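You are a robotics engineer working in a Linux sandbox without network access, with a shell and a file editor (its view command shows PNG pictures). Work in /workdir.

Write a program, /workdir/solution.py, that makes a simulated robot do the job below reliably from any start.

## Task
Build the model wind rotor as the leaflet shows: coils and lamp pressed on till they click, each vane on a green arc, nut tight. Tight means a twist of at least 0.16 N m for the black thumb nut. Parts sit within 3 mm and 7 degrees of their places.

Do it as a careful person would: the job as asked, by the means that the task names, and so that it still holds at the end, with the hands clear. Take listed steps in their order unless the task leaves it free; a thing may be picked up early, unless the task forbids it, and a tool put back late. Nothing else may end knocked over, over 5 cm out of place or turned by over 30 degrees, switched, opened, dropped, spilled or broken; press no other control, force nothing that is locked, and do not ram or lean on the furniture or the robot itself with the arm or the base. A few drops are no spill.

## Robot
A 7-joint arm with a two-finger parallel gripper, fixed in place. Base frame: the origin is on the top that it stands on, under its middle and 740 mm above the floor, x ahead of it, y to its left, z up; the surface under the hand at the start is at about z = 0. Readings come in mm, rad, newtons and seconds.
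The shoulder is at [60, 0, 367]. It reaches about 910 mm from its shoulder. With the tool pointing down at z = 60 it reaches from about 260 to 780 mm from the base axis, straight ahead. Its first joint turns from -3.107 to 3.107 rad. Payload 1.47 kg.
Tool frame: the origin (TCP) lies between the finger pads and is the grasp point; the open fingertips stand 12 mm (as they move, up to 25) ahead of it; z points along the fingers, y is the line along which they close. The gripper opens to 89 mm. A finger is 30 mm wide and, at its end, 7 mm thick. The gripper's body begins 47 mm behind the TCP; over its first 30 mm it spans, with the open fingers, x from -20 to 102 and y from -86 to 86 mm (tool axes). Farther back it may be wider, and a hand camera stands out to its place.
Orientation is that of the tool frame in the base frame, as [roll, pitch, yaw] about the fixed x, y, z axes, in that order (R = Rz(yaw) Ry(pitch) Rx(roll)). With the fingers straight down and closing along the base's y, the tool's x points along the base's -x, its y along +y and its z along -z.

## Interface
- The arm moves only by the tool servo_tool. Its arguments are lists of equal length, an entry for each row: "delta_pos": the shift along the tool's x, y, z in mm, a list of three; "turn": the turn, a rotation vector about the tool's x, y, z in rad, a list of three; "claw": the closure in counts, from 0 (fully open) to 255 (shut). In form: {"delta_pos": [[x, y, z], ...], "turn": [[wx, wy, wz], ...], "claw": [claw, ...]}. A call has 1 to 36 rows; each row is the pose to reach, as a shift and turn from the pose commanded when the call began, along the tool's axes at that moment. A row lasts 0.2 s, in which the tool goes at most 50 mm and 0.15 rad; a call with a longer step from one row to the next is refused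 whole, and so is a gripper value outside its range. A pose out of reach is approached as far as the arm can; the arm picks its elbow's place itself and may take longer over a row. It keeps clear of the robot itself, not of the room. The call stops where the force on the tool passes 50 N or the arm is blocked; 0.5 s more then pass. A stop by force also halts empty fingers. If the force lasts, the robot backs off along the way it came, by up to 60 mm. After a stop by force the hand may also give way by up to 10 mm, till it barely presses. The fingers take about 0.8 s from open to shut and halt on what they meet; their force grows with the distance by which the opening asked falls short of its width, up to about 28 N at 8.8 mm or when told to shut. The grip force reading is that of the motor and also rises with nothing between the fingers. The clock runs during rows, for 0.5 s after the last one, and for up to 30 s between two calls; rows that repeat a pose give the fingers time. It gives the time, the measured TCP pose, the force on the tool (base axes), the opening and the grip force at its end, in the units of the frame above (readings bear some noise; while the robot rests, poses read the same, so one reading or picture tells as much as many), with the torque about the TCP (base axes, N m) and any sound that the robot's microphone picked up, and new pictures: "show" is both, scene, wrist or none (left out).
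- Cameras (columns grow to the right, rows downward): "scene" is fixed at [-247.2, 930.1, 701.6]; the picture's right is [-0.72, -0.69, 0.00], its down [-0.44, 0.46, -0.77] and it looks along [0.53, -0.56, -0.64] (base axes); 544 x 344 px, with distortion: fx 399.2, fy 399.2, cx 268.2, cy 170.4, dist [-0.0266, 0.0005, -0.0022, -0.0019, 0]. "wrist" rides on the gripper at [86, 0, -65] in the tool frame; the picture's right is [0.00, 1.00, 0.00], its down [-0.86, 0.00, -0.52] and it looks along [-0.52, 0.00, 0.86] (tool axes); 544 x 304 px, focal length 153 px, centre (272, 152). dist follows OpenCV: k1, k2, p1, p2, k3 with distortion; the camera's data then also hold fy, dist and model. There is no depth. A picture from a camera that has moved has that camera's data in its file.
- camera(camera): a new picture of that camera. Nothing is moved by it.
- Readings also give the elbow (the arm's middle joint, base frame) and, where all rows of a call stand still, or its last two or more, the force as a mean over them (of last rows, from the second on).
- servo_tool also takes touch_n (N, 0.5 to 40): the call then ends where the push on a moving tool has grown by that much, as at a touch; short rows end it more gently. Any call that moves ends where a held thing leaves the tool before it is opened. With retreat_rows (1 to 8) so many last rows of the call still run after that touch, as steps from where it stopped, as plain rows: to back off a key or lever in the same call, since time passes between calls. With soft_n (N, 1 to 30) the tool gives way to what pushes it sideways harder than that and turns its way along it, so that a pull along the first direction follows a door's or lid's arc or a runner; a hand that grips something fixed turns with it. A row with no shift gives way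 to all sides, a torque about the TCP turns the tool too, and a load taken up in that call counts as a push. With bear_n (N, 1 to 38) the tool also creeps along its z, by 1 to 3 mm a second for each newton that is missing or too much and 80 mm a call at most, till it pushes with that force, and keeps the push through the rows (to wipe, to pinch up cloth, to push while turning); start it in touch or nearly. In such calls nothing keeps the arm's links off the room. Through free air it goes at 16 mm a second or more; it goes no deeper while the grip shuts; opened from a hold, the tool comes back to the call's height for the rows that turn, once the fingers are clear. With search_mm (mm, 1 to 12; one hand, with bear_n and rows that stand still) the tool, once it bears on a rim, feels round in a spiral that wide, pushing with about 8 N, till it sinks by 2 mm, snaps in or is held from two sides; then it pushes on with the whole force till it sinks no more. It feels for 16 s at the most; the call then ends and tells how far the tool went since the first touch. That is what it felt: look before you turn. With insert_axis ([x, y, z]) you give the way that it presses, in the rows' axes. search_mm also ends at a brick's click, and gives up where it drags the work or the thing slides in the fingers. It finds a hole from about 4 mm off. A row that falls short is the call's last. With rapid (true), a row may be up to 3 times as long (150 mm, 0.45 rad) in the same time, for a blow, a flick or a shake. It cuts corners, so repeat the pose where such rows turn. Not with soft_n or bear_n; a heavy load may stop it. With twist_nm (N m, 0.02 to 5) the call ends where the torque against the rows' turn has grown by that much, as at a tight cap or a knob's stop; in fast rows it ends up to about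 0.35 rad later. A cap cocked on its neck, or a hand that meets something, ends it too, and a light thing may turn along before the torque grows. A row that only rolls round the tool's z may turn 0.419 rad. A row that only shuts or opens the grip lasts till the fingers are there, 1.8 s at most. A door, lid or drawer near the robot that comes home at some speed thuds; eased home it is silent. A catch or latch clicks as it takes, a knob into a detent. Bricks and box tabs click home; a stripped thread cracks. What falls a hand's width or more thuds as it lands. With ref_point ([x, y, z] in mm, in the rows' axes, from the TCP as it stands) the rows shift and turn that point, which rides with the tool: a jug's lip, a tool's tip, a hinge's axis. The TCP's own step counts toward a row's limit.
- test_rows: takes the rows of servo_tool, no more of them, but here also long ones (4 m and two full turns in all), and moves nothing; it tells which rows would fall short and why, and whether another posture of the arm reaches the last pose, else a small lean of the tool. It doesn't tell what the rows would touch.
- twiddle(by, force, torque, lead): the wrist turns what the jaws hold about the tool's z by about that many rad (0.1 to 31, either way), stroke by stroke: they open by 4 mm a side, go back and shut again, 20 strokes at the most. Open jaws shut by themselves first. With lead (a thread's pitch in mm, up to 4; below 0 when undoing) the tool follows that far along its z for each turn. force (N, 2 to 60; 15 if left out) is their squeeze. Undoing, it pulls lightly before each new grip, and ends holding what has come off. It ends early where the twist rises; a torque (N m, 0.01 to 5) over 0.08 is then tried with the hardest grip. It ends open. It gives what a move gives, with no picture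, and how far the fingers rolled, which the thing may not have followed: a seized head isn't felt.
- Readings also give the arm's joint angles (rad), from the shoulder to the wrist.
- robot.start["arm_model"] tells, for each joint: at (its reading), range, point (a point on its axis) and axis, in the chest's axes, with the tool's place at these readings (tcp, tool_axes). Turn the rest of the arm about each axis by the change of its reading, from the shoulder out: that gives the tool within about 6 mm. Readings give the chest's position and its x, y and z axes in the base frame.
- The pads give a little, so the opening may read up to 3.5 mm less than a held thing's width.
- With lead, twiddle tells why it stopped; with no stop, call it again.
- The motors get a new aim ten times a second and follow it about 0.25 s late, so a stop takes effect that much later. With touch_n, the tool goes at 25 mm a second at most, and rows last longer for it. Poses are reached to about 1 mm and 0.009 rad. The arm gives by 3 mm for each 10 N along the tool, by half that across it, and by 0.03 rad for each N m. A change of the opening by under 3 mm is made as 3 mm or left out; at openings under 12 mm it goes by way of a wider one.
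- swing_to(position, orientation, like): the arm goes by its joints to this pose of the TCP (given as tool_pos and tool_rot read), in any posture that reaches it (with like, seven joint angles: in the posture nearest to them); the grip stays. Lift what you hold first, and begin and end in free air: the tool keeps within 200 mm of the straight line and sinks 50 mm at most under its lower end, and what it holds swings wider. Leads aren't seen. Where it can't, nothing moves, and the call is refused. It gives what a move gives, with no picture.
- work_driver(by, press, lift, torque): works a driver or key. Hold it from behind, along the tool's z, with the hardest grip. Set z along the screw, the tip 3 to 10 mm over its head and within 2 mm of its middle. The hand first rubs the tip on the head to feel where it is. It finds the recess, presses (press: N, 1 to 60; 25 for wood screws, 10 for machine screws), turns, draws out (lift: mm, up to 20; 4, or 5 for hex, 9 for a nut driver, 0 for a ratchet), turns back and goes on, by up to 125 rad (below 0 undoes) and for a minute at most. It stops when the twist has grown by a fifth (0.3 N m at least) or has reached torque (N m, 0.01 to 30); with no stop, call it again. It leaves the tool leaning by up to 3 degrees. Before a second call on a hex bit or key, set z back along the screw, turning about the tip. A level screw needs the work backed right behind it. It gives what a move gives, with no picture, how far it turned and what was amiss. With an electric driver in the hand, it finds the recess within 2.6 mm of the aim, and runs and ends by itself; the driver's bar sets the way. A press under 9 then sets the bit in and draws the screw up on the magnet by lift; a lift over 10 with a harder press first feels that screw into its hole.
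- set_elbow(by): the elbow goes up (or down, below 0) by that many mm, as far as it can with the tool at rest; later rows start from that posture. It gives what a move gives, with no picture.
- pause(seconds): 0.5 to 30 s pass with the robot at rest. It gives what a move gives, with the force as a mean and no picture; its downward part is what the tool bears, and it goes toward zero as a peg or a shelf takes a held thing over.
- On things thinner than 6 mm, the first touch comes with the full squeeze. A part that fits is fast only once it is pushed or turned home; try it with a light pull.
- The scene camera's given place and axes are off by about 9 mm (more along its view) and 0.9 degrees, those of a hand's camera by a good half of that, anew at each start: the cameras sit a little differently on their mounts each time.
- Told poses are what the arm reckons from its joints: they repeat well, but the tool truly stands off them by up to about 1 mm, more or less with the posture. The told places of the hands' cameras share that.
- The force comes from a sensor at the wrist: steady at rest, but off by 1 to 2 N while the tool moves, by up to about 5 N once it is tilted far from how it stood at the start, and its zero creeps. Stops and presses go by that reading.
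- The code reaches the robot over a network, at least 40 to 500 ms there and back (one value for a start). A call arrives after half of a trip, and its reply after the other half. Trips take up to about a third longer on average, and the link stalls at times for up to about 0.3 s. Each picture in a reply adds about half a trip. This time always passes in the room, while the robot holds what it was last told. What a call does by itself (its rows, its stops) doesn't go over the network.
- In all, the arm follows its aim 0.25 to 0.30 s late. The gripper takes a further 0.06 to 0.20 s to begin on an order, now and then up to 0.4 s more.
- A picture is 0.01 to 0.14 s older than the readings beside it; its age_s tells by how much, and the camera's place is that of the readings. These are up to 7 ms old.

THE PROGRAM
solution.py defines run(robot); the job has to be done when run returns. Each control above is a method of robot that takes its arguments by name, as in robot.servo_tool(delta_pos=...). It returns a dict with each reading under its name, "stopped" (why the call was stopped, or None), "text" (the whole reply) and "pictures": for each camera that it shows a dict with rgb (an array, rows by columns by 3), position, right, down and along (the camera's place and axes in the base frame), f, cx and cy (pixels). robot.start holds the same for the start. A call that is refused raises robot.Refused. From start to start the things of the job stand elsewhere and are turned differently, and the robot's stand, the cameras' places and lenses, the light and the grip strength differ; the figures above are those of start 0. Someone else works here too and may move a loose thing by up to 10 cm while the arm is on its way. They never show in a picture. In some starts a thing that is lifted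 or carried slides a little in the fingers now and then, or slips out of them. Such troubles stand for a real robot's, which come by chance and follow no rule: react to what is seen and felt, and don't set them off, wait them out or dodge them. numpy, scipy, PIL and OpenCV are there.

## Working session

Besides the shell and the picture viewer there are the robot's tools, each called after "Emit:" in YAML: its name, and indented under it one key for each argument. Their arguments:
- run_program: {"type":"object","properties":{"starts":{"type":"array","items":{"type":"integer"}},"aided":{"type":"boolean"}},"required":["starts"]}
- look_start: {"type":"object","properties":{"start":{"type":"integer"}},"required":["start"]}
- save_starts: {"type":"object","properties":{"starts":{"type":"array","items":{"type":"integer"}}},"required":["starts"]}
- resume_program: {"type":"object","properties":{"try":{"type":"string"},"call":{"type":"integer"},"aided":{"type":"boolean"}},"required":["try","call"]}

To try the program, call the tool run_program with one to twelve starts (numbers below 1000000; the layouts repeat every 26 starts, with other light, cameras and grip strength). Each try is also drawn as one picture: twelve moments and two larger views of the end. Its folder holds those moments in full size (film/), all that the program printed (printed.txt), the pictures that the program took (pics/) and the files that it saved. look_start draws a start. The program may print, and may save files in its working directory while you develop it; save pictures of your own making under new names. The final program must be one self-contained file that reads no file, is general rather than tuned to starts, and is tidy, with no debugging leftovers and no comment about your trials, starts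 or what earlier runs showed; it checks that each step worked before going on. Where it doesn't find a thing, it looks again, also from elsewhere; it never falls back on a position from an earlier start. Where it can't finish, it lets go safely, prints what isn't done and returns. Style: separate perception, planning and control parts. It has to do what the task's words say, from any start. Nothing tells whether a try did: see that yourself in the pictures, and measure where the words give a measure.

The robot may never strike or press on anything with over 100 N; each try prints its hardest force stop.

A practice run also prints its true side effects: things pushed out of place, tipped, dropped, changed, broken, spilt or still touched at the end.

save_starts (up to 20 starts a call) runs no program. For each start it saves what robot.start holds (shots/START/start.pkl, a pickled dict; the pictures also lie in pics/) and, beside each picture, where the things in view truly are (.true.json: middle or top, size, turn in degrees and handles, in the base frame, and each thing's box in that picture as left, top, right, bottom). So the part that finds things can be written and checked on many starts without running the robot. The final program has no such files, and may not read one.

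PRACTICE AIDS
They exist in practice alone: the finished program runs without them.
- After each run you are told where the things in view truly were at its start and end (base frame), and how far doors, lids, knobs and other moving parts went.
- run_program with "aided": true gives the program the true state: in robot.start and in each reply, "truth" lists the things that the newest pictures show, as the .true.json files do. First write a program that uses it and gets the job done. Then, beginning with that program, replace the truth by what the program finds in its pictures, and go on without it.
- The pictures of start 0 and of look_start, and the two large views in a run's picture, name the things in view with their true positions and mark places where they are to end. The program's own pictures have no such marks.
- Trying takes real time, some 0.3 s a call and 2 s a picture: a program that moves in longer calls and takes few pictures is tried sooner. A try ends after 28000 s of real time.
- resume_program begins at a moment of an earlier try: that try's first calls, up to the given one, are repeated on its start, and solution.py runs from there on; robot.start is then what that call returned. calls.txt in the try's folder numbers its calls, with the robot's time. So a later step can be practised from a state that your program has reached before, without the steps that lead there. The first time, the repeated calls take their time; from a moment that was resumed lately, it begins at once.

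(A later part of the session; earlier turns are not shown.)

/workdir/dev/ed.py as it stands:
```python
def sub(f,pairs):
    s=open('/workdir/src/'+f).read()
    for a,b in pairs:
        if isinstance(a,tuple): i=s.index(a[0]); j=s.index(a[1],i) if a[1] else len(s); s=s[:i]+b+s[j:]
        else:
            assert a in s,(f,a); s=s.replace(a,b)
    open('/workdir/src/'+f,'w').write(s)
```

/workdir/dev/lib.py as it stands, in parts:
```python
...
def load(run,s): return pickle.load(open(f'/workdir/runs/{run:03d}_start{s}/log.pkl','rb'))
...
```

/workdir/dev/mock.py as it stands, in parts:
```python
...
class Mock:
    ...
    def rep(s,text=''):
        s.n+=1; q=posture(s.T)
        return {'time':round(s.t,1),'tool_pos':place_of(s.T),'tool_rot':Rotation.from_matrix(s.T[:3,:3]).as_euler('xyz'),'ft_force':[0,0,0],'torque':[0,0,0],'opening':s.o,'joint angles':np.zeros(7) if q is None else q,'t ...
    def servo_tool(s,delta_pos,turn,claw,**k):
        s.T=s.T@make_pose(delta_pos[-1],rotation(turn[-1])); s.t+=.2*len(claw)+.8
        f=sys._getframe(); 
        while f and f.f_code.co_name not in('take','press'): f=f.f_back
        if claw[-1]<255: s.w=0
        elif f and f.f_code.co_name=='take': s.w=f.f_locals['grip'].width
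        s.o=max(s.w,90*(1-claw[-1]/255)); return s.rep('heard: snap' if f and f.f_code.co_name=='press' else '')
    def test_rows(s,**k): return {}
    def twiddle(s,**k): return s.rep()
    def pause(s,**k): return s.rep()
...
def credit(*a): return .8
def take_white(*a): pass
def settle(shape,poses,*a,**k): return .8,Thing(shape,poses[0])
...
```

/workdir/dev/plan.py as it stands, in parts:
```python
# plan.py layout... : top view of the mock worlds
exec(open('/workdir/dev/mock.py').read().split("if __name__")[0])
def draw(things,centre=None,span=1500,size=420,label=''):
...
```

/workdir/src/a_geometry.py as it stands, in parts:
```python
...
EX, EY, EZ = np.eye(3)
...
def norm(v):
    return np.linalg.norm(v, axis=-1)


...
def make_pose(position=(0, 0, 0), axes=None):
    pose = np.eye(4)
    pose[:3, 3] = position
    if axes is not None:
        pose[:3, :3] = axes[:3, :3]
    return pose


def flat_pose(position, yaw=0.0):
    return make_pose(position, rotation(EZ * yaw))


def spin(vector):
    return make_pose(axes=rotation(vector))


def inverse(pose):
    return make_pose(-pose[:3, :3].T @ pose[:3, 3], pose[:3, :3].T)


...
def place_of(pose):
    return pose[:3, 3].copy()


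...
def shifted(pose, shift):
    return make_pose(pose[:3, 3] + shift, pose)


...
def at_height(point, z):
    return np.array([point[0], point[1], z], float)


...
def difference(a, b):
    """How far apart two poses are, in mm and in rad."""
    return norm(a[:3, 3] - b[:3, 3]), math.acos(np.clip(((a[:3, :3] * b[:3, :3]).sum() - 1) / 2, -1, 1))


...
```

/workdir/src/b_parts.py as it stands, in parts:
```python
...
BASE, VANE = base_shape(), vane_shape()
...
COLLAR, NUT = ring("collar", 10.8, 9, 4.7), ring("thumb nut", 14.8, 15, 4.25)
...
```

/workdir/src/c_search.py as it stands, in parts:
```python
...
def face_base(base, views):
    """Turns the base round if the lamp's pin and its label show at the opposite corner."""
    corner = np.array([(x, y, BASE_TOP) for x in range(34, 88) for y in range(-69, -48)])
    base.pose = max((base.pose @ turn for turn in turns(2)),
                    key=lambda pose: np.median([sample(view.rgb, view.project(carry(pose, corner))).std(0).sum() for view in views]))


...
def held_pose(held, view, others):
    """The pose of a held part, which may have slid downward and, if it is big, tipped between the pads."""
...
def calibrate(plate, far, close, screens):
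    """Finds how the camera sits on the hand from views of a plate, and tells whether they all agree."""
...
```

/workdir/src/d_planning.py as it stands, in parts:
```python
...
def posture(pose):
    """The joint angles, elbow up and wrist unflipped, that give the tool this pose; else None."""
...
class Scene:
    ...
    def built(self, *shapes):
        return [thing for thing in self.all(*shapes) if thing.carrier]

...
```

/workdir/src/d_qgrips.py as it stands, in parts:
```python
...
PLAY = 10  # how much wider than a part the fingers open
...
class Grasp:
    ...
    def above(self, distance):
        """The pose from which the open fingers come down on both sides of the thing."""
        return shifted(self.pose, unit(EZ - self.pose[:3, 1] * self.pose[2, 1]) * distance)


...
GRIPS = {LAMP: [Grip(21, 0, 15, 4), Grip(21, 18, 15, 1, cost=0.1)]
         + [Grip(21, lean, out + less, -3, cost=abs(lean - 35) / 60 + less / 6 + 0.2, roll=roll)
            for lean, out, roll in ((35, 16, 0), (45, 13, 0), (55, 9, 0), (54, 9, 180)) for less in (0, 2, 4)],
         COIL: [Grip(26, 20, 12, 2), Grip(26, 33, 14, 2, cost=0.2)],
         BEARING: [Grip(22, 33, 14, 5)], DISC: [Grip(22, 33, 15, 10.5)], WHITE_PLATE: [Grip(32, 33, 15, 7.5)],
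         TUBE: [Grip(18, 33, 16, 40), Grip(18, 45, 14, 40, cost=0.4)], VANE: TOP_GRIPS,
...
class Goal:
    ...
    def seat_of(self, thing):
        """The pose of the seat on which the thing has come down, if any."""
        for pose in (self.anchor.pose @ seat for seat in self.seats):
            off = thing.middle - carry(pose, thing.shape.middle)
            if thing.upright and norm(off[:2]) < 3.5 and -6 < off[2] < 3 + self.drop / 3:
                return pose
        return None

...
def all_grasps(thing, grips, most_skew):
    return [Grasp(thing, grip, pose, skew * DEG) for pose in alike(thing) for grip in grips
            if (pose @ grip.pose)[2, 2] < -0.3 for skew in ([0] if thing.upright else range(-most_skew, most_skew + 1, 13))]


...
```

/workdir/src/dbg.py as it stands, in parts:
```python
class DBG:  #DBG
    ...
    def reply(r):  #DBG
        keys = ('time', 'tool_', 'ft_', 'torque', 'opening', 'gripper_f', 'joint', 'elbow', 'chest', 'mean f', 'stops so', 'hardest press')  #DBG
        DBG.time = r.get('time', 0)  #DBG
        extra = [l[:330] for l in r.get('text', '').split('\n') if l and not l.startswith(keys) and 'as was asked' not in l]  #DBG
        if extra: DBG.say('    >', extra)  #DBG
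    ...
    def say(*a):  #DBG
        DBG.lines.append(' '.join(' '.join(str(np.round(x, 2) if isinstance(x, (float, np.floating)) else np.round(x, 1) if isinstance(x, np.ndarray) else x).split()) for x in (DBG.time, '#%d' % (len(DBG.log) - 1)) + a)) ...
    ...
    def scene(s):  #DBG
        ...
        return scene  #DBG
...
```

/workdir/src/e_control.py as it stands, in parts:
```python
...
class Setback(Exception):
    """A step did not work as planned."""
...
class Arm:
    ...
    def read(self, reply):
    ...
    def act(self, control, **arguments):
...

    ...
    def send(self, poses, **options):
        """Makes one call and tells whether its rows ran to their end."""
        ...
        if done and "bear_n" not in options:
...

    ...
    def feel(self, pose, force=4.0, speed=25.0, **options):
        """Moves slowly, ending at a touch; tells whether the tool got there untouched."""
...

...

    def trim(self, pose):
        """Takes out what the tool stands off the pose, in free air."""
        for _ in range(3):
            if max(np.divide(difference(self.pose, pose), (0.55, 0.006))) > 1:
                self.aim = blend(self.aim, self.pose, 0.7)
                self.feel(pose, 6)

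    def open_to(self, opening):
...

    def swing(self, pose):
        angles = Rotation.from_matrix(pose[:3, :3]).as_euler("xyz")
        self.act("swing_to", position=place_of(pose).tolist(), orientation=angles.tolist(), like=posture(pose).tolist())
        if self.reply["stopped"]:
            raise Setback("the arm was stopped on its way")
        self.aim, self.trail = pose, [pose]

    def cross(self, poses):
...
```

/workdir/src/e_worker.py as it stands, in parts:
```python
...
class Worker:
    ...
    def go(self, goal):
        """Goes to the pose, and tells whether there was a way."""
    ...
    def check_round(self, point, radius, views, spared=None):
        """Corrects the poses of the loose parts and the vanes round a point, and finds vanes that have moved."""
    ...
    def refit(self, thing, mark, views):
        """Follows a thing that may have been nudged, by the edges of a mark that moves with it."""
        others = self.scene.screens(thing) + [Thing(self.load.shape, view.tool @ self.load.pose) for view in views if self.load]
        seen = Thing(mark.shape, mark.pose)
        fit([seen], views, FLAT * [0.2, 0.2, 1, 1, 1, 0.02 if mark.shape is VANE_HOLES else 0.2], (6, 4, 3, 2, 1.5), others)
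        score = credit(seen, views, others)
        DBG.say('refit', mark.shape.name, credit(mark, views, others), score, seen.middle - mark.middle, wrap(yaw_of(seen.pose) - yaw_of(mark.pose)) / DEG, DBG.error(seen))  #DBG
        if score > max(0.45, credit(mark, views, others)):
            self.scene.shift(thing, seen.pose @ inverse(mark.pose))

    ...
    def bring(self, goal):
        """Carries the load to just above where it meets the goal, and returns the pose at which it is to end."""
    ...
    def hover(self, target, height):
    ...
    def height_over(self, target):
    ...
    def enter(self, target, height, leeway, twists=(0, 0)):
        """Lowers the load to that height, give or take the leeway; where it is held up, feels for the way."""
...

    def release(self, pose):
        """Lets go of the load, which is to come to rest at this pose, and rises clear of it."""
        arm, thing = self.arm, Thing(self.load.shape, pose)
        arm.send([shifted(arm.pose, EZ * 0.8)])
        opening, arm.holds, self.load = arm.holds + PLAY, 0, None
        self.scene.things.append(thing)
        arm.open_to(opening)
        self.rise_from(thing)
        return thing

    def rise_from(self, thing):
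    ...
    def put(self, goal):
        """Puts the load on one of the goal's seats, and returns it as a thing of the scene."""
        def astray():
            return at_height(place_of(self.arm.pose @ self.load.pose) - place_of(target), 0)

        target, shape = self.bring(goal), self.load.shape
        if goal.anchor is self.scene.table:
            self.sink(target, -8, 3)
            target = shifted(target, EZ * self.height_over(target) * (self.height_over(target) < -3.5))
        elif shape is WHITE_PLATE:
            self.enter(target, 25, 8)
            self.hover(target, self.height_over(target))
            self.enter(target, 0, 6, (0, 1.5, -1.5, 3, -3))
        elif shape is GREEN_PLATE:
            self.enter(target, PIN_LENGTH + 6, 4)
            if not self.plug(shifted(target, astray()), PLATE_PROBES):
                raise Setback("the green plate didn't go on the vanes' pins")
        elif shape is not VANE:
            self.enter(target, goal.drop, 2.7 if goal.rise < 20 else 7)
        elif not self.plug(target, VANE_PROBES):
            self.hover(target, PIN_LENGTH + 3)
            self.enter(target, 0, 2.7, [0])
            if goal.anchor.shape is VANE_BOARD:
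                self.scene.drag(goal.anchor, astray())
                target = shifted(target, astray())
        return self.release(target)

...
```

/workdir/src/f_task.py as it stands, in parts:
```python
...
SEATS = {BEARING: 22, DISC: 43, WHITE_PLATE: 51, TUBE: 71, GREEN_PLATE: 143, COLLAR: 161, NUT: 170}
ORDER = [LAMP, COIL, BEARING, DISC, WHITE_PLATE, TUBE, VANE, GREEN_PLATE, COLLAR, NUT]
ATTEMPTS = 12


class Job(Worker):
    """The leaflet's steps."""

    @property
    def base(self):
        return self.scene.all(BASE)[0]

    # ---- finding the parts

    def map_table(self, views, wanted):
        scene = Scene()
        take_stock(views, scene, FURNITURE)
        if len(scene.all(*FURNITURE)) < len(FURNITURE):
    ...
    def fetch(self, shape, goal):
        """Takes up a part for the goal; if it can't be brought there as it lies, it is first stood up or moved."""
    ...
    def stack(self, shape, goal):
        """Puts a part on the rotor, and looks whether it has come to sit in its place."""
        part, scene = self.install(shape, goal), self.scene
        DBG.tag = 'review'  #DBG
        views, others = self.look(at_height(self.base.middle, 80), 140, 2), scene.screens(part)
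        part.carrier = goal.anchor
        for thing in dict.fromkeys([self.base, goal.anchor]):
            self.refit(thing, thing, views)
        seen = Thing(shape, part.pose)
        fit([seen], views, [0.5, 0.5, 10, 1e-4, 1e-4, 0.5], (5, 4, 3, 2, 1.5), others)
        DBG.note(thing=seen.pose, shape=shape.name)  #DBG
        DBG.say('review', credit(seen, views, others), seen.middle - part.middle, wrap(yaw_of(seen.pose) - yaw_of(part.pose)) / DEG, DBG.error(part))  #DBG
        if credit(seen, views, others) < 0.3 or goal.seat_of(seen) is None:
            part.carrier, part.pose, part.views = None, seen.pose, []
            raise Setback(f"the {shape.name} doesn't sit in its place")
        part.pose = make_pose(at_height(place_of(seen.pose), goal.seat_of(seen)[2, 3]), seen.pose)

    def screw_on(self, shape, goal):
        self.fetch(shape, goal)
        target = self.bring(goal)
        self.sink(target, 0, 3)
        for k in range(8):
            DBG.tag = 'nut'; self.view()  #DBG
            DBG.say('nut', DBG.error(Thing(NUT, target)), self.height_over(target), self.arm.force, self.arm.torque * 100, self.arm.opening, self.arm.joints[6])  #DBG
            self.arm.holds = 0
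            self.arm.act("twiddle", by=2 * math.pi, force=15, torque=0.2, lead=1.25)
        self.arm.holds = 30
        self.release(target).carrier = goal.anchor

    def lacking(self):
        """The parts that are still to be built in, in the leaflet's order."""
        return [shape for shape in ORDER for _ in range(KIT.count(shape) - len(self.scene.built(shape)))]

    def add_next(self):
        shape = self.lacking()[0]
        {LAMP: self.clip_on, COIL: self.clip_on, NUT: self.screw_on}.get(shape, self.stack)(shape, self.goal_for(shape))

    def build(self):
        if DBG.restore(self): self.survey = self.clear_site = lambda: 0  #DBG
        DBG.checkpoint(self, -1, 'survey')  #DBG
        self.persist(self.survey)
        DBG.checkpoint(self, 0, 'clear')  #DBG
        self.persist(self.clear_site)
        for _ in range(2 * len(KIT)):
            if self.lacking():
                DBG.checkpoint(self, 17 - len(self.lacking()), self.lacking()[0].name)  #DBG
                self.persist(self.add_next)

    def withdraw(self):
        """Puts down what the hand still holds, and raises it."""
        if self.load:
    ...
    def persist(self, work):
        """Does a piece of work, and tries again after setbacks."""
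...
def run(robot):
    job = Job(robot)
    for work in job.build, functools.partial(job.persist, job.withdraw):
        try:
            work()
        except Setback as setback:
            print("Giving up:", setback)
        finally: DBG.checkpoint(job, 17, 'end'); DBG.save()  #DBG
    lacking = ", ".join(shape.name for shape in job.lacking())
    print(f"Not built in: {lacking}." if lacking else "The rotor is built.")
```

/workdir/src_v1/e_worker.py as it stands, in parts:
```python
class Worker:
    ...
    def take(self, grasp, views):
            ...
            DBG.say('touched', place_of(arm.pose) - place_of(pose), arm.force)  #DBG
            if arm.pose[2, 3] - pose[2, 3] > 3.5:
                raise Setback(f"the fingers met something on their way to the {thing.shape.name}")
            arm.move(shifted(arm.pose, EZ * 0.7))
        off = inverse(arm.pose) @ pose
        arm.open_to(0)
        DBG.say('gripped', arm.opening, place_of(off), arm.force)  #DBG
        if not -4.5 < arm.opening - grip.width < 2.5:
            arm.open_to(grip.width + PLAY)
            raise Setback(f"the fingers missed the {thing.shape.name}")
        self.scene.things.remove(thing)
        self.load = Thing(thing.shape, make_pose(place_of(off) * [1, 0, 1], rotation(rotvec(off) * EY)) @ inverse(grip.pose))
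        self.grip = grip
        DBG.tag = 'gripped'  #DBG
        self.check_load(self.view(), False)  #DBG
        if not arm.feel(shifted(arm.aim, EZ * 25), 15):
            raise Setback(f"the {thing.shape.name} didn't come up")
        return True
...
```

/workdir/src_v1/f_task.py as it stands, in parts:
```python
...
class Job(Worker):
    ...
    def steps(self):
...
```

Emit:
resume_program:
  try: "018_start14"
  call: 92
  aided: true

```text
start 14: the program ran to its end; ended at 336 s after 24 calls; force stops 0; side effects: none; picture: runs/019_start14/film.png
truly, at the start (base frame, mm): rotor base middle [359.0, 80.0, 92.0], turned -73.0 degrees; brass bearing middle [278.0, 514.0, 17.0], turned 168.0 degrees; black magnet disc middle [278.0, -277.0, 20.0], turned -98.0 degrees; white rotor plate middle [219.0, -145.0, 15.0], turned -98.0 degrees; green rotor plate middle [370.0, -165.0, 15.0], turned -98.0 degrees; spacer tube middle [405.0, -308.0, 41.0], turned 150.0 degrees; red collar middle [272.0, 439.0, 11.0], turned 155.0 degrees; rotor vane middle [430.0, 527.0, 20.0], turned 49.0 degrees; rotor vane middle [426.0, 235.0, 17.0], turned -2.0 degrees; rotor vane middle [357.0, 399.0, 16.0], turned -73.0 degrees; rotor vane middle [314.0, 283.0, 19.0], turned 26.0 degrees; copper coil middle [88.0, 499.0, 9.0], turned 118.0 degrees; copper coil middle [111.0, 432.0, 9.0], turned -42.0 degrees; copper coil middle [74.0, 294.0, 9.0], turned -133.0 degrees; copper coil middle [98.0, 348.0, 9.0], turned 60.0 degrees; black thumb nut middle [437.0, 388.0, 14.0], turned -76.0 degrees
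truly, at the end (base frame, mm): rotor base middle [359.0, 80.0, 92.0], turned -73.0 degrees; brass bearing middle [278.0, 514.0, 17.0], turned 168.0 degrees; black magnet disc middle [278.0, -277.0, 20.0], turned -98.0 degrees; white rotor plate middle [219.0, -145.0, 15.0], turned -98.0 degrees; green rotor plate middle [370.0, -165.0, 15.0], turned -98.0 degrees; spacer tube middle [405.0, -308.0, 41.0], turned 150.0 degrees; red collar middle [272.0, 439.0, 11.0], turned 155.0 degrees; rotor vane middle [430.0, 527.0, 20.0], turned 49.0 degrees; rotor vane middle [426.0, 235.0, 17.0], turned -2.0 degrees; rotor vane middle [357.0, 399.0, 16.0], turned -73.0 degrees; rotor vane middle [314.0, 283.0, 19.0], turned 26.0 degrees; copper coil middle [88.0, 499.0, 9.0], turned 118.0 degrees; copper coil middle [111.0, 432.0, 9.0], turned -42.0 degrees; copper coil middle [74.0, 294.0, 9.0], turned -133.0 degrees; copper coil middle [98.0, 348.0, 9.0], turned 60.0 degrees; black thumb nut middle [359.0, 80.0, 178.0], turned 57.0 degrees
```

```bash
cd /workdir && cut -c1-300 runs/019*/say.txt
```

```text
159.7 #-1 start [356.4 80.3 211.9] [-0.2 -0.3 -0.4] [ 3. -2. 0.] 27.9 0.22
159.7 #0 [([359.0, 80.0, 92.0], 0, -73.0), ([357.0, 80.0, 192.0], 4, -109.0)]
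164.7 #0 wound [356.3 80.8 216.9] [-0.1 -0.4 -0.6] [ 7. -1. -1.] 27.9 -2.39
164.7 #1 [([359.0, 80.0, 92.0], 0, -73.0), ([356.0, 81.0, 197.0], 4, 53.0)]
166.3 #1 down [356.6 81. 212.6] [-0.3 -0.1 0.5] [6. 1. 1.] 27.9 -2.39
166.3 #2 [([359.0, 80.0, 92.0], 0, -73.0), ([356.0, 81.0, 192.0], 4, 53.0)]
173.1 #2 > ['the tool went since the first touch: [2.1, -0.5, -6.9]', 'stopped in row 2: it sank and bears again, or is held from two sides; the commanded pose is now the measured one']
173.1 #2 search [358.6 80.4 205.9] [0.5 0. 0.1] [ 4. -3. 2.] 27.6 -2.4
173.1 #3 [([359.0, 80.0, 92.0], 0, -73.0), ([359.0, 80.0, 186.0], 0, 52.0)]
175.5 #3 turned [358.4 80.2 205.6] [-2.8 -0.8 5.2] [4. 7. 3.] 27.6 -1.16
177.7 #3 turned [358.2 80.2 205.2] [-2.8 -0.9 5.2] [3. 5. 2.] 27.6 0.1
179.8 #3 turned [358.3 80.4 204.9] [-2.7 -0.1 5.2] [2. 7. 2.] 27.6 1.36
182.0 #3 turned [358.5 80.4 204.7] [-2.3 -0.7 5.5] [2. 6. 2.] 27.6 2.62
182.0 #4 [([359.0, 80.0, 92.0], 0, -73.0), ([359.0, 80.0, 185.0], 0, 102.0)]
183.7 #4 pulled False [358.5 80.4 204.7] [ 0.3 -0.2 -0.3] [ 2. 2. -3.] 27.6 2.61
183.7 #5 [([359.0, 80.0, 92.0], 0, -73.0), ([359.0, 80.0, 185.0], 0, 103.0)]
184.9 #5 back [358.5 80.4 204.7] [ 0.1 -0.2 -0.2] [ 3. 1. -3.] 27.6 2.61
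212.7 #5 > ['fingers rolled: 6.283', 'strokes: 3']
212.7 #5 twiddle [358.3 80.3 203.7] [-0.1 -0.3 -0.5] [ 5. -1. 1.] 42.0 2.59
212.7 #6 [([359.0, 80.0, 92.0], 0, -73.0), ([359.0, 80.0, 183.0], 0, 102.0)]
241.1 #6 > ['fingers rolled: 6.283', 'strokes: 3']
241.1 #6 twiddle [358.6 80.6 202.4] [-0.2 -0.2 -0.6] [ 3. -1. 0.] 42.0 2.58
241.1 #7 [([359.0, 80.0, 92.0], 0, -73.0), ([359.0, 80.0, 182.0], 0, 102.0)]
302.0 #7 > ['fingers rolled: 16.057', 'strokes: 6']
302.0 #7 twiddle [357.6 80.5 199. ] [-0.4 -0.1 -0.7] [ 1. -4. 0.] 42.0 2.9
302.0 #8 [([359.0, 80.0, 92.0], 0, -73.0), ([359.0, 80.0, 179.0], 0, -98.0)]
335.9 #8 > ['fingers rolled: 3.194', 'strokes: 4', 'stopped: the twist at the wrist rose to the torque asked for']
335.9 #8 twiddle [357.7 80.6 198. ] [-0.4 0. -0.9] [ 1. -6. 0.] 42.0 0.38
335.9 #9 [([359.0, 80.0, 92.0], 0, -73.0), ([359.0, 80.0, 178.0], 0, 57.0)]
```

```bash
cd /workdir && export OMP_NUM_THREADS=1; grep 'refit base' runs/018_start14/say.txt; python3 - <<'E'
exec(open('dev/ed.py').read())
sub('e_control.py',[("    def trim(self",'''    def roll(self, angle, **options):
        """Turns the tool about its own axis."""
        self.send([self.aim @ spin(EZ * part) for part in np.linspace(0, angle, 2 + int(abs(angle) / 0.2))[1:]], **options)

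    def trim(self''')])
sub('f_task.py',[(("    def screw_on(","    def lacking("),'''    def start_nut(self, shape, goal):
        """Turns the nut onto its thread under a light press, and tries it with a light pull."""
        arm = self.arm
        self.fetch(shape, goal)
        target = self.bring(goal)
        for share in 0.5, 1:
            arm.roll(share * (-NUT_STROKE - arm.joints[6]))
        self.hover(make_pose(place_of(target), arm.pose @ self.load.pose), goal.rise + 4)
        self.enter(target, THREAD_START, 3.5)
        for _ in range(2):
            arm.roll(NUT_STROKE, bear_n=5, twist_nm=0.15)
        pose = arm.pose @ self.load.pose
        arm.feel(shifted(arm.pose, EZ * 5), 3, 8)
        DBG.say('started', place_of(pose) - place_of(target), self.height_over(target), arm.force, arm.joints[6])  #DBG
        if self.height_over(pose) > 2.5:
            raise Setback("the nut didn't take the thread")
        self.release(pose, 0).carrier = goal.anchor

    def tighten(self):
        """Spins the nut down till it takes the twist."""
        arm, nut, grip = self.arm, self.scene.built(NUT)[0], GRIPS[NUT][0]
        arm.open_to(grip.width + PLAY)
        options = sorted(all_grasps(nut, [grip], 0), key=lambda grasp: difference(arm.pose, grasp.pose)[1])
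        grasp = next((grasp for grasp in options if posture(grasp.pose) is not None and self.go(grasp.above(25))), None)
        if not grasp or not arm.feel(grasp.pose, 3):
            raise Setback("the fingers didn't get round the nut")
        while not self.tight:
            way = nut.pose[2, 3] - SEATS[NUT] + 3
            if way < 0.3:
                raise Setback("the nut turns without getting tight")
            arm.act("twiddle", by=min(31, 2 * math.pi * way / PITCH), force=15, torque=TWIST, lead=PITCH)
            nut.pose = flat_pose(place_of(arm.pose @ inverse(grip.pose)))
            DBG.say('twiddled', place_of(nut.pose), arm.force, arm.opening)  #DBG
            self.tight = "torque asked" in (arm.reply["stopped"] or "") and nut.pose[2, 3] < SEATS[NUT] + 3
            if not self.tight and (arm.reply["stopped"] or arm.reply["fingers rolled"] < 1):
                raise Setback("the nut didn't run down its thread")
        self.rise_from(nut)

'''),("NUT: self.screw_on}","NUT: self.start_nut}"),
("ATTEMPTS = 12\n","ATTEMPTS = 12\nTHREAD_START, PITCH, NUT_STROKE, TWIST = 8, 1.25, 2.0, 0.23  # mm above the nut's seat, mm, rad, N m\n"),
('''    """The leaflet's steps."""
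''','''    """The leaflet's steps."""

    tight = False
'''),
("                self.persist(self.add_next)\n","                self.persist(self.add_next)\n        if not self.lacking():\n            self.persist(self.tighten)\n"),
('''    print(f"Not built in: {lacking}." if lacking else "The rotor is built.")''','''    print(f"Not built in: {lacking}." if lacking else "The rotor is built." if job.tight else "The nut isn't tight.")'''),
("        part.pose = make_pose(at_height(place_of(seen.pose), goal.seat_of(seen)[2, 3]), seen.pose)\n","        part.pose = make_pose(at_height(place_of(seen.pose), goal.seat_of(seen)[2, 3]), seen.pose)\n        if shape is VANE:\n            self.check_round(self.base.middle, 80, views, part)\n"),
("        arm.open_to(grip.width + PLAY)\n        options","        arm.claw = None\n        arm.open_to(grip.width + PLAY)\n        options")])
sub('e_worker.py',[("    def release(self, pose):","    def release(self, pose, ease=0.8):"),("EZ * 0.8)])","EZ * ease)])")])
s=open('dev/mock.py').read()
s=s.replace("def twiddle(s,**k): return s.rep()","def twiddle(s,**k): s.T=shifted(s.T,-EZ*6); return dict(s.rep(),stopped='torque asked')").replace("    def servo_tool(s,delta_pos,turn,claw,**k):\n","    def servo_tool(s,delta_pos,turn,claw,**k):\n        if sys._getframe(5).f_code.co_name=='start_nut' and k.get('touch_n')==3 and delta_pos[-1][2]<-3: return s.rep()\n").replace("def take_white","def calibrate(*a): return True\ndef face_base(*a): pass\ndef held_pose(h,*a): return h.pose\ndef take_white")
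open('dev/mock.py','w').write(s)
E
./build.sh; T=200 timeout 560 python3 dev/mock.py 2 17 11 12; cat runs/01[7]*/say.txt | grep -B1 'refit base' | grep -A1 ' load ' | grep 'refit base' | cut -d' ' -f5-| cut -c1-70 | awk 'NR%2==0' | head -24
```

```text
156.6 #23 refit base 0.79 0.84 [-2.2 -0.5 -0. ] -0.03 ERR[-2.5 0.3 0.5] yaw 0.2 tilt 0
2189 solution.py
2 cpu 39 sim 926 calls 544 pics 118 noroute 0 The rotor is built. | 
17 cpu 88 sim 1032 calls 599 pics 168 noroute 352 Giving up: the thumb nut can't be taken | Not built in: thumb nut. | 
11 cpu 69 sim 488 calls 291 pics 98 noroute 0 Giving up: the lamp can't be taken | Not built in: lamp, coil, coil, coil, coil, bearing, magnet disc, white plate, spacer tube, vane, vane, vane, vane, green plate, collar, thumb nut. | 
12 cpu 57 sim 950 calls 559 pics 122 noroute 2 The rotor is built. | 
0.2 0.56 [1.7 0.1 0. ] 0.52 ERR[0.3 0.2 0.5] yaw -0.1 tilt 0
0.25 0.58 [-1.2 -0.3 0. ] 0.2 ERR[-0.4 0.2 0.5] yaw 0.3 tilt 0
0.45 0.69 [-0.6 0.7 -0. ] -0.26 ERR[-0. 0.1 0.5] yaw 0.0 tilt 0
0.59 0.77 [ 0.1 0.5 -0. ] -1.7 ERR[0.2 0.2 0.5] yaw 0.3 tilt 0
0.4 0.43 [ 0.2 -0.2 -0. ] 0.14 ERR[ 0.3 -0.6 0.5] yaw 179.9 tilt 0
0.65 0.81 [ 0.5 -0.4 0. ] 0.0 ERR[ 0.4 -0.6 0.5] yaw 179.9 tilt 0
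0.64 0.72 [ 2.3 -0.6 0. ] 2.2 ERR[ 0.2 -0.8 0.5] yaw -177.4 tilt 0
0.52 0.75 [-1.8 0.2 0. ] -0.85 ERR[-1.8 -0.4 0.5] yaw 178.9 tilt 0
0.47 0.6 [0.1 0.5 0. ] 1.36 ERR[-0.6 -0. 0.5] yaw 180.0 tilt 0
0.31 0.44 [-0.1 1.8 -0. ] 1.74 ERR[-2.1 8.6 0.5] yaw 3.6 tilt 0
0.27 0.37 [-0.3 0.2 0. ] -0.45 ERR[-2.3 6.9 0.5] yaw 1.4 tilt 0
0.46 0.6 [ 4.2 -5.1 -0. ] -0.52 ERR[2.1 1.6 0.5] yaw 1.4 tilt 0
0.17 0.4 [-0.4 1.2 0. ] 0.16 ERR[-2. 3.6 0.5] yaw 1.2 tilt 0
0.41 0.66 [-1.5 1.5 0. ] -0.95 ERR[-0.2 0.5 0.5] yaw -0.2 tilt 0
0.47 0.62 [-0.3 -1. 0. ] 0.42 ERR[ 0. -0.1 0.5] yaw 0.4 tilt 0
0.45 0.74 [-1.3 0.1 -0. ] -1.26 ERR[-0.5 -0.4 0.5] yaw -1.1 tilt 0
0.8 0.82 [0.9 0.1 0. ] 0.0 ERR[1.5 1. 0.5] yaw -0.1 tilt 0
0.5 0.5 [-0.7 -1. 0. ] 0.46 ERR[-1.1 -0.7 0.5] yaw 0.5 tilt 0
0.49 0.54 [-0.4 -0.1 0. ] 0.69 ERR[-1.4 -0.8 0.5] yaw 0.6 tilt 0
0.32 0.62 [-2.7 1.1 0. ] -0.36 ERR[-3.1 0.1 0.5] yaw -0.4 tilt 0
0.38 0.46 [0.3 0.3 0. ] 0.16 ERR[-2.4 -0.5 0.5] yaw 0.0 tilt 0
0.39 0.64 [-0.5 0.2 0. ] 0.32 ERR[-0.3 0.5 0.5] yaw 0.6 tilt 0
0.3 0.56 [ 2.4 -2.4 0. ] 0.33 ERR[0.2 0.3 0.5] yaw 0.7 tilt 0
0.25 0.4 [ 1.3 -1.9 0. ] -0.41 ERR[-0. -1.7 0.5] yaw 0.5 tilt 0
```

```bash
cd /workdir && export OMP_NUM_THREADS=1 && grep -v -e refit /tmp/mock11.txt | head -24 | cut -c1-150; grep -v refit /tmp/mock17.txt | sed -n '/===== 0/,/===== 1 /p' | cut -c1-250 | head -12;  grep -v refit /tmp/mock17.txt | sed -n '/===== 16/,$p' | cut -c1-250 | head -5; cat dev/why.py
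```

```text
0.0 #-1 ===== -1 survey
22 #10 stock [0. 0. 0. 0. 0. 0.] []
44.0 #17 base [ 313.1 -180.4 0. ] 26.74 0.8 
50.0 #19 inspect spacer tube -> spacer tube 0.8 [ 97.6 -487.9 41.5] [0. 0. 0.] level 
50.0 #19 ===== 0 clear
50.0 #19 ===== 1 lamp
58.0 #21 inspect lamp -> lamp 0.8 [420.5 -74.1 11.9] [0. 0. 0.]  
64.2 #22 pre 0.8  [-0.5 0.4 0. 2.4 0.7 0.8 -0. ] cost 1.24 1.0
70.2 #22 gripped 21 [-1. 0. -1.8] [0. 0. 0.]
81.2 #23 sink -8 True [ 0. -0. -8.] [0. 0. 0.]
88.4 #25 inspect lamp -> lamp 0.8 [305. 245. 2.3] [0. 0. 0.]  
90.4 #26 pre 0.8  [ 0.8 0.4 0. 2.4 0. 0.8 -0. ] cost 0.57 0.57
96.4 #26 gripped 21 [-0.7 0. -1.9] [0. 0. 0.]
102.6 #27 sink -8 True [-0. -0. -8.] [0. 0. 0.]
109.8 #29 inspect lamp -> lamp 0.8 [275. 170. 2.3] [0. 0. 0.]  
111.8 #30 pre 0.8  [ 0.7 0.2 0. 2.6 -0.1 0.6 -0. ] cost 0.57 0.57
117.8 #30 gripped 21 [-0.7 0. -1.9] [0. 0. 0.]
124.0 #31 sink -8 True [ 0. -0. -8.] [0. 0. 0.]
131.4 #33 inspect lamp -> lamp 0.8 [305. 245. 2.3] [0. 0. 0.]  
133.4 #34 pre 0.8  [ 0.8 0.4 0. 2.4 0. 0.8 -0. ] cost 0.57 0.57
139.4 #34 gripped 21 [-0.7 0. -1.9] [0. 0. 0.]
145.6 #35 sink -8 True [-0. -0. -8.] [0. 0. 0.]
152.8 #37 inspect lamp -> lamp 0.8 [275. 170. 2.3] [0. 0. 0.]  
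154.8 #38 pre 0.8  [ 0.7 0.2 0. 2.6 -0.1 0.6 -0. ] cost 0.57 0.57
45.6 #19 ===== 0 clear
45.6 #19 ===== 1 lamp
886.0 #117 ===== 16 thumb nut
891.2 #119 inspect thumb nut -> thumb nut 0.8 [229.7 88.8 7.5] [0. 0. 0.] level 
898.8 #120 pre 0.8  [ 0.6 0. 0. 2.9 -0.5 0.5 -0.2] cost 0.33 0.33
904.6 #120 gripped 30 [-0. 0. 0.] [0. 0. 0.]
919.4 #121 sink -8 True [ 0. 0. -8.] [0. 0. 0.]
# why.py points.pkl step shape : why no grasp
exec(open('/workdir/dev/lib.py').read()); import collections
NM={v.name:v for v in list(globals().values()) if isinstance(v,Shape)}
sc=DBG.scene(pickle.load(open(sys.argv[1],'rb'))[int(sys.argv[2])]); sh=NM[sys.argv[3]]
for t in sc.loose(sh):
    print(t.middle,'r',apart(t.middle,SHOULDER),'axis',t.pose[:3,2],'y',t.pose[:3,1],'covered',sc.covers(t))
    for th,grips,goal,sk in [([t],GRIPS[sh],None,13)]+list(detours(sc,[t])):
        G=all_grasps(t,grips,sk); C=collections.Counter(); 
        for g in G:
            r=[DBG.nearest(sc,g.above(d),g.opening,None,[t]) for d in (.7,8,25,50)]; bad=[x for x in r if x=='ik' or x!='ok' and float(x.split()[-1])<.3]
            C[bad[0].rsplit(' ',1)[0] if bad else 'shut' if taking_effort(sc,g)==math.inf else 'closed' if not sc.is_open(g.above(45),g.opening) else 'OK' if not goal or any(goal.ranked(sc,Thing(sh,inverse(g.grip.pose)),g.grip.width+PLAY)) else 'noplace']+=1
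            if C['OK']>3: break
        print(len(G),goal and len(goal.seats),dict(C))
```

```bash
cd /workdir && export OMP_NUM_THREADS=1 && python3 - <<'E'
exec(open('dev/ed.py').read())
sub('e_worker.py',[("            target = shifted(target, EZ * self.height_over(target) * (self.height_over(target) < -3.5))\n",""),
("        if score > max(0.45, credit(mark, views, others)):","        if score > max(0.45, credit(mark, views, others) + 0.04 * min(3, norm(seen.middle - mark.middle))):")])
sub('e_control.py',[("        self.aim, self.trail = pose, [pose]\n","        if abs(self.joints - posture(pose)).max() > .5: DBG.say('POSTURE', self.joints, posture(pose), place_of(pose))  #DBG\n        self.aim, self.trail = pose, [pose]\n")])
E
./build.sh; T=200 timeout 560 python3 dev/mock.py 17 11
```

```text
2189 solution.py
11 cpu 60 sim 960 calls 561 pics 122 noroute 0 The rotor is built. | 
17 cpu 112 sim 967 calls 568 pics 126 noroute 352 The rotor is built. | 
```

Emit:
run_program:
  starts: [40,15,18,19,20,21]
  aided: true

```text
start 40: the program ran to its end; ended at 1575 s after 875 calls; force stops 0; side effects: none; picture: runs/020_start40/film.png
truly, at the start (base frame, mm): rotor base middle [359.0, 80.0, 92.0], turned -73.0 degrees; brass bearing middle [278.0, 514.0, 17.0], turned 168.0 degrees; black magnet disc middle [278.0, -277.0, 20.0], turned -98.0 degrees; white rotor plate middle [219.0, -145.0, 15.0], turned -98.0 degrees; green rotor plate middle [370.0, -165.0, 15.0], turned -98.0 degrees; spacer tube middle [405.0, -308.0, 41.0], turned 150.0 degrees; red collar middle [272.0, 439.0, 11.0], turned 155.0 degrees; rotor vane middle [430.0, 527.0, 20.0], turned 49.0 degrees; rotor vane middle [426.0, 235.0, 17.0], turned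 -2.0 degrees; rotor vane middle [357.0, 399.0, 16.0], turned -73.0 degrees; rotor vane middle [314.0, 283.0, 19.0], turned 26.0 degrees; copper coil middle [88.0, 499.0, 9.0], turned 118.0 degrees; copper coil middle [111.0, 432.0, 9.0], turned -42.0 degrees; copper coil middle [74.0, 294.0, 9.0], turned -133.0 degrees; copper coil middle [98.0, 348.0, 9.0], turned 60.0 degrees; black thumb nut middle [437.0, 388.0, 14.0], turned -76.0 degrees
truly, at the end (base frame, mm): rotor base middle [359.0, 80.0, 92.0], turned -73.0 degrees; brass bearing middle [219.0, 457.0, 17.0], turned 168.0 degrees; black magnet disc middle [278.0, -277.0, 20.0], turned -98.0 degrees; white rotor plate middle [219.0, -145.0, 15.0], turned -98.0 degrees; green rotor plate middle [370.0, -165.0, 15.0], turned -98.0 degrees; spacer tube middle [405.0, -308.0, 41.0], turned 150.0 degrees; red collar middle [272.0, 439.0, 11.0], turned 155.0 degrees; rotor vane middle [430.0, 527.0, 20.0], turned 49.0 degrees; rotor vane middle [426.0, 235.0, 17.0], turned -2.0 degrees; rotor vane middle [357.0, 399.0, 16.0], turned -73.0 degrees; rotor vane middle [314.0, 283.0, 19.0], turned 26.0 degrees; copper coil middle [88.0, 499.0, 9.0], turned 118.0 degrees; copper coil middle [111.0, 432.0, 9.0], turned -42.0 degrees; copper coil middle [74.0, 294.0, 9.0], turned -133.0 degrees; copper coil middle [98.0, 348.0, 9.0], turned 60.0 degrees; black thumb nut middle [437.0, 388.0, 14.0], turned -76.0 degrees
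Giving up: the fingers missed the lamp
Not built in: lamp, coil, coil, coil, coil, bearing, magnet disc, white plate, spacer tube, vane, vane, vane, vane, green plate, collar, thumb nut.

start 15: the program ran to its end; ended at 4386 s after 3310 calls; force stops 0; side effects: none; picture: runs/020_start15/film.png
truly, at the start (base frame, mm): rotor base middle [298.0, 208.0, 92.0], turned 18.0 degrees; brass bearing middle [265.0, 585.0, 17.0], turned -90.0 degrees; black magnet disc middle [297.0, -191.0, 20.0], turned -90.0 degrees; white rotor plate middle [222.0, -68.0, 15.0], turned -90.0 degrees; green rotor plate middle [374.0, -69.0, 15.0], turned -90.0 degrees; spacer tube middle [402.0, -245.0, 41.0], turned -6.0 degrees; red collar middle [265.0, 525.0, 11.0], turned -90.0 degrees; rotor vane middle [478.0, 568.0, 15.0], turned -160.0 degrees; rotor vane middle [361.0, 367.0, 20.0], turned -58.0 degrees; rotor vane middle [337.0, 602.0, 16.0], turned 86.0 degrees; rotor vane middle [386.0, 521.0, 20.0], turned 149.0 degrees; copper coil middle [220.0, 610.0, 15.0], turned 41.0 degrees; copper coil middle [32.0, 529.0, 9.0], turned 148.0 degrees; copper coil middle [96.0, 377.0, 9.0], turned 175.0 degrees; copper coil middle [178.0, 469.0, 15.0], turned 131.0 degrees; yellow signal lamp middle [311.0, 381.0, 16.0], turned -94.0 degrees
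truly, at the end (base frame, mm): rotor base middle [298.0, 207.0, 92.0], turned 18.0 degrees; black magnet disc middle [297.0, 208.0, 57.0], turned -90.0 degrees; white rotor plate middle [297.0, 208.0, 60.0], turned -90.0 degrees; green rotor plate middle [374.0, -69.0, 15.0], turned -90.0 degrees; spacer tube middle [297.0, 208.0, 106.0], turned 22.0 degrees; red collar middle [263.0, 526.0, 11.0], turned -89.0 degrees; rotor vane middle [473.0, 568.0, 15.0], turned -164.0 degrees; rotor vane middle [81.0, 485.0, 10.0], turned 0.0 degrees; rotor vane middle [332.0, 557.0, 57.0], turned 91.0 degrees; rotor vane middle [162.0, 215.0, 10.0], turned 14.0 degrees; yellow signal lamp middle [391.0, 179.0, 39.0], turned 107.0 degrees; black thumb nut middle [276.0, 438.0, 14.0], turned -48.0 degrees; vane board middle [313.0, 497.0, 7.0], turned -89.0 degrees
Giving up: the vane can't be taken
Not built in: vane, vane, vane, vane, green plate, collar, thumb nut.

start 18: the program ran to its end; ended at 1475 s after 1052 calls; force stops 0; side effects: none; picture: runs/020_start18/film.png
truly, at the start (base frame, mm): rotor base middle [338.0, 111.0, 92.0], turned 27.0 degrees; brass bearing middle [265.0, 485.0, 17.0], turned -90.0 degrees; black magnet disc middle [293.0, -323.0, 20.0], turned -88.0 degrees; white rotor plate middle [213.0, -202.0, 15.0], turned -88.0 degrees; green rotor plate middle [365.0, -197.0, 15.0], turned -88.0 degrees; spacer tube middle [421.0, -319.0, 41.0], turned 50.0 degrees; red collar middle [265.0, 425.0, 11.0], turned -90.0 degrees; rotor vane middle [410.0, 506.0, 18.0], turned 97.0 degrees; rotor vane middle [293.0, 365.0, 16.0], turned -30.0 degrees; rotor vane middle [316.0, 535.0, 19.0], turned -41.0 degrees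; rotor vane middle [355.0, 262.0, 20.0], turned -163.0 degrees; copper coil middle [68.0, 464.0, 9.0], turned 107.0 degrees; copper coil middle [197.0, 460.0, 15.0], turned -60.0 degrees; copper coil middle [116.0, 390.0, 9.0], turned -42.0 degrees; copper coil middle [115.0, 332.0, 9.0], turned -163.0 degrees; yellow signal lamp middle [381.0, 334.0, 16.0], turned 1.0 degrees
truly, at the end (base frame, mm): rotor base middle [338.0, 111.0, 92.0], turned 27.0 degrees; white rotor plate middle [339.0, 111.0, 60.0], turned 25.0 degrees; green rotor plate middle [339.0, 111.0, 151.0], turned -65.0 degrees; rotor vane middle [362.0, 71.0, 100.0], turned -65.0 degrees; rotor vane middle [299.0, 87.0, 100.0], turned -155.0 degrees; rotor vane middle [314.0, 151.0, 100.0], turned 116.0 degrees; rotor vane middle [378.0, 135.0, 100.0], turned -156.0 degrees; yellow signal lamp middle [435.0, 99.0, 39.0], turned -113.0 degrees; black thumb nut middle [338.0, 111.0, 178.0], turned -99.0 degrees; leaflet middle [585.0, 90.0, 133.0], turned -90.0 degrees; vane board middle [315.0, 395.0, 7.0], turned -90.0 degrees
The rotor is built.

start 19: the program ran to its end; ended at 1754 s after 1111 calls; force stops 0; side effects: none; picture: runs/020_start19/film.png
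truly, at the start (base frame, mm): rotor base middle [308.0, -171.0, 92.0], turned -39.0 degrees; brass bearing middle [530.0, 155.0, 17.0], turned -135.0 degrees; black magnet disc middle [-1.0, -410.0, 20.0], turned -142.0 degrees; white rotor plate middle [50.0, -275.0, 15.0], turned -142.0 degrees; green rotor plate middle [143.0, -396.0, 15.0], turned -142.0 degrees; spacer tube middle [50.0, -540.0, 41.0], turned -121.0 degrees; red collar middle [488.0, 113.0, 11.0], turned -135.0 degrees; rotor vane middle [658.0, 97.0, 19.0], turned 74.0 degrees; rotor vane middle [537.0, -58.0, 24.0], turned 154.0 degrees; rotor vane middle [691.0, -2.0, 15.0], turned 105.0 degrees; rotor vane middle [417.0, 9.0, 18.0], turned -16.0 degrees; copper coil middle [484.0, 201.0, 15.0], turned 45.0 degrees; copper coil middle [373.0, 223.0, 9.0], turned 4.0 degrees; copper coil middle [383.0, 119.0, 15.0], turned 105.0 degrees; copper coil middle [303.0, 196.0, 9.0], turned -8.0 degrees; yellow signal lamp middle [340.0, -18.0, 10.0], turned 8.0 degrees
truly, at the end (base frame, mm): rotor base middle [306.0, -169.0, 92.0], turned -39.0 degrees; white rotor plate middle [306.0, -169.0, 60.0], turned -133.0 degrees; green rotor plate middle [306.0, -169.0, 151.0], turned -134.0 degrees; rotor vane middle [343.0, -196.0, 100.0], turned 136.0 degrees; rotor vane middle [335.0, -132.0, 100.0], turned -134.0 degrees; rotor vane middle [270.0, -140.0, 100.0], turned -43.0 degrees; yellow signal lamp middle [334.0, -262.0, 39.0], turned -154.0 degrees; black thumb nut middle [306.0, -169.0, 178.0], turned -118.0 degrees; leaflet middle [477.0, -350.0, 133.0], turned -135.0 degrees; disc board middle [53.0, -369.0, 13.0], turned -142.0 degrees; vane board middle [503.0, 57.0, 7.0],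 turned -135.0 degrees
The rotor is built.

start 20: the program ran to its end; ended at 1473 s after 1033 calls; force stops 0; side effects: none; picture: runs/020_start20/film.png
truly, at the start (base frame, mm): rotor base middle [313.0, 98.0, 92.0], turned 87.0 degrees; brass bearing middle [265.0, 485.0, 17.0], turned -90.0 degrees; black magnet disc middle [291.0, -317.0, 20.0], turned -79.0 degrees; white rotor plate middle [194.0, -210.0, 15.0], turned -79.0 degrees; green rotor plate middle [343.0, -182.0, 15.0], turned -79.0 degrees; spacer tube middle [413.0, -300.0, 41.0], turned 40.0 degrees; red collar middle [265.0, 425.0, 11.0], turned -90.0 degrees; rotor vane middle [482.0, 418.0, 18.0], turned 142.0 degrees; rotor vane middle [389.0, 407.0, 20.0], turned 148.0 degrees; rotor vane middle [375.0, 521.0, 13.0], turned -93.0 degrees; rotor vane middle [318.0, 279.0, 19.0], turned 37.0 degrees; copper coil middle [78.0, 523.0, 9.0], turned 64.0 degrees; copper coil middle [139.0, 464.0, 9.0], turned 41.0 degrees; copper coil middle [109.0, 299.0, 9.0], turned -163.0 degrees; copper coil middle [204.0, 384.0, 15.0], turned -50.0 degrees; yellow signal lamp middle [427.0, 392.0, 17.0], turned -90.0 degrees
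truly, at the end (base frame, mm): rotor base middle [313.0, 98.0, 92.0], turned 87.0 degrees; white rotor plate middle [313.0, 98.0, 60.0], turned 26.0 degrees; green rotor plate middle [313.0, 98.0, 151.0], turned -65.0 degrees; red collar middle [313.0, 97.0, 165.0], turned -140.0 degrees; rotor vane middle [289.0, 137.0, 100.0], turned -64.0 degrees; rotor vane middle [338.0, 58.0, 100.0], turned 115.0 degrees; rotor vane middle [352.0, 122.0, 100.0], turned 26.0 degrees; rotor vane middle [274.0, 74.0, 100.0], turned -153.0 degrees; yellow signal lamp middle [372.0, 175.0, 39.0], turned 53.0 degrees; black thumb nut middle [313.0, 98.0, 178.0], turned -75.0 degrees; leaflet middle [592.0, 81.0, 133.0], turned -89.0 degrees; disc board middle [279.0, -250.0, 13.0], turned -79.0 degrees
The rotor is built.

start 21: the program ran to its end; ended at 4046 s after 3026 calls; force stops 0; side effects: none; picture: runs/020_start21/film.png
truly, at the start (base frame, mm): rotor base middle [329.0, 56.0, 92.0], turned 85.0 degrees; brass bearing middle [271.0, 499.0, 17.0], turned -122.0 degrees; black magnet disc middle [315.0, -283.0, 20.0], turned -90.0 degrees; white rotor plate middle [239.0, -160.0, 15.0], turned -90.0 degrees; green rotor plate middle [391.0, -160.0, 15.0], turned -90.0 degrees; spacer tube middle [396.0, -361.0, 35.0], turned -137.0 degrees; red collar middle [265.0, 429.0, 11.0], turned -91.0 degrees; rotor vane middle [311.0, 529.0, 20.0], turned 10.0 degrees; rotor vane middle [273.0, 311.0, 16.0], turned 109.0 degrees; rotor vane middle [403.0, 548.0, 17.0], turned 23.0 degrees; rotor vane middle [366.0, 240.0, 17.0], turned 136.0 degrees; copper coil middle [187.0, 446.0, 15.0], turned 104.0 degrees; copper coil middle [119.0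, 491.0, 9.0], turned 172.0 degrees; copper coil middle [119.0, 302.0, 9.0], turned 76.0 degrees; copper coil middle [91.0, 376.0, 9.0], turned -9.0 degrees; yellow signal lamp middle [330.0, 290.0, 16.0], turned -3.0 degrees
truly, at the end (base frame, mm): rotor base middle [329.0, 56.0, 92.0], turned 85.0 degrees; white rotor plate middle [328.0, 57.0, 60.0], turned 83.0 degrees; green rotor plate middle [391.0, -160.0, 15.0], turned -90.0 degrees; spacer tube middle [328.0, 57.0, 106.0], turned 111.0 degrees; red collar middle [263.0, 430.0, 11.0], turned -92.0 degrees; rotor vane middle [211.0, 148.0, 11.0], turned -50.0 degrees; rotor vane middle [329.0, 103.0, 100.0], turned -97.0 degrees; rotor vane middle [39.0, 481.0, 10.0], turned -105.0 degrees; copper coil middle [357.0, 80.0, 31.0], turned 117.0 degrees; copper coil middle [300.0, 33.0, 31.0], turned -69.0 degrees; copper coil middle [305.0, 85.0, 31.0], turned -17.0 degrees; yellow signal lamp middle [391.0, 131.0, 39.0], turned 107.0 degrees; black thumb nut middle [238.0, 367.0, 14.0], turned -177.0 degrees; vane board middle [312.0, 398.0, 7.0], turned -92.0 degrees
Giving up: a part was not where it had been
Not built in: vane, vane, vane, vane, green plate, collar, thumb nut.
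```

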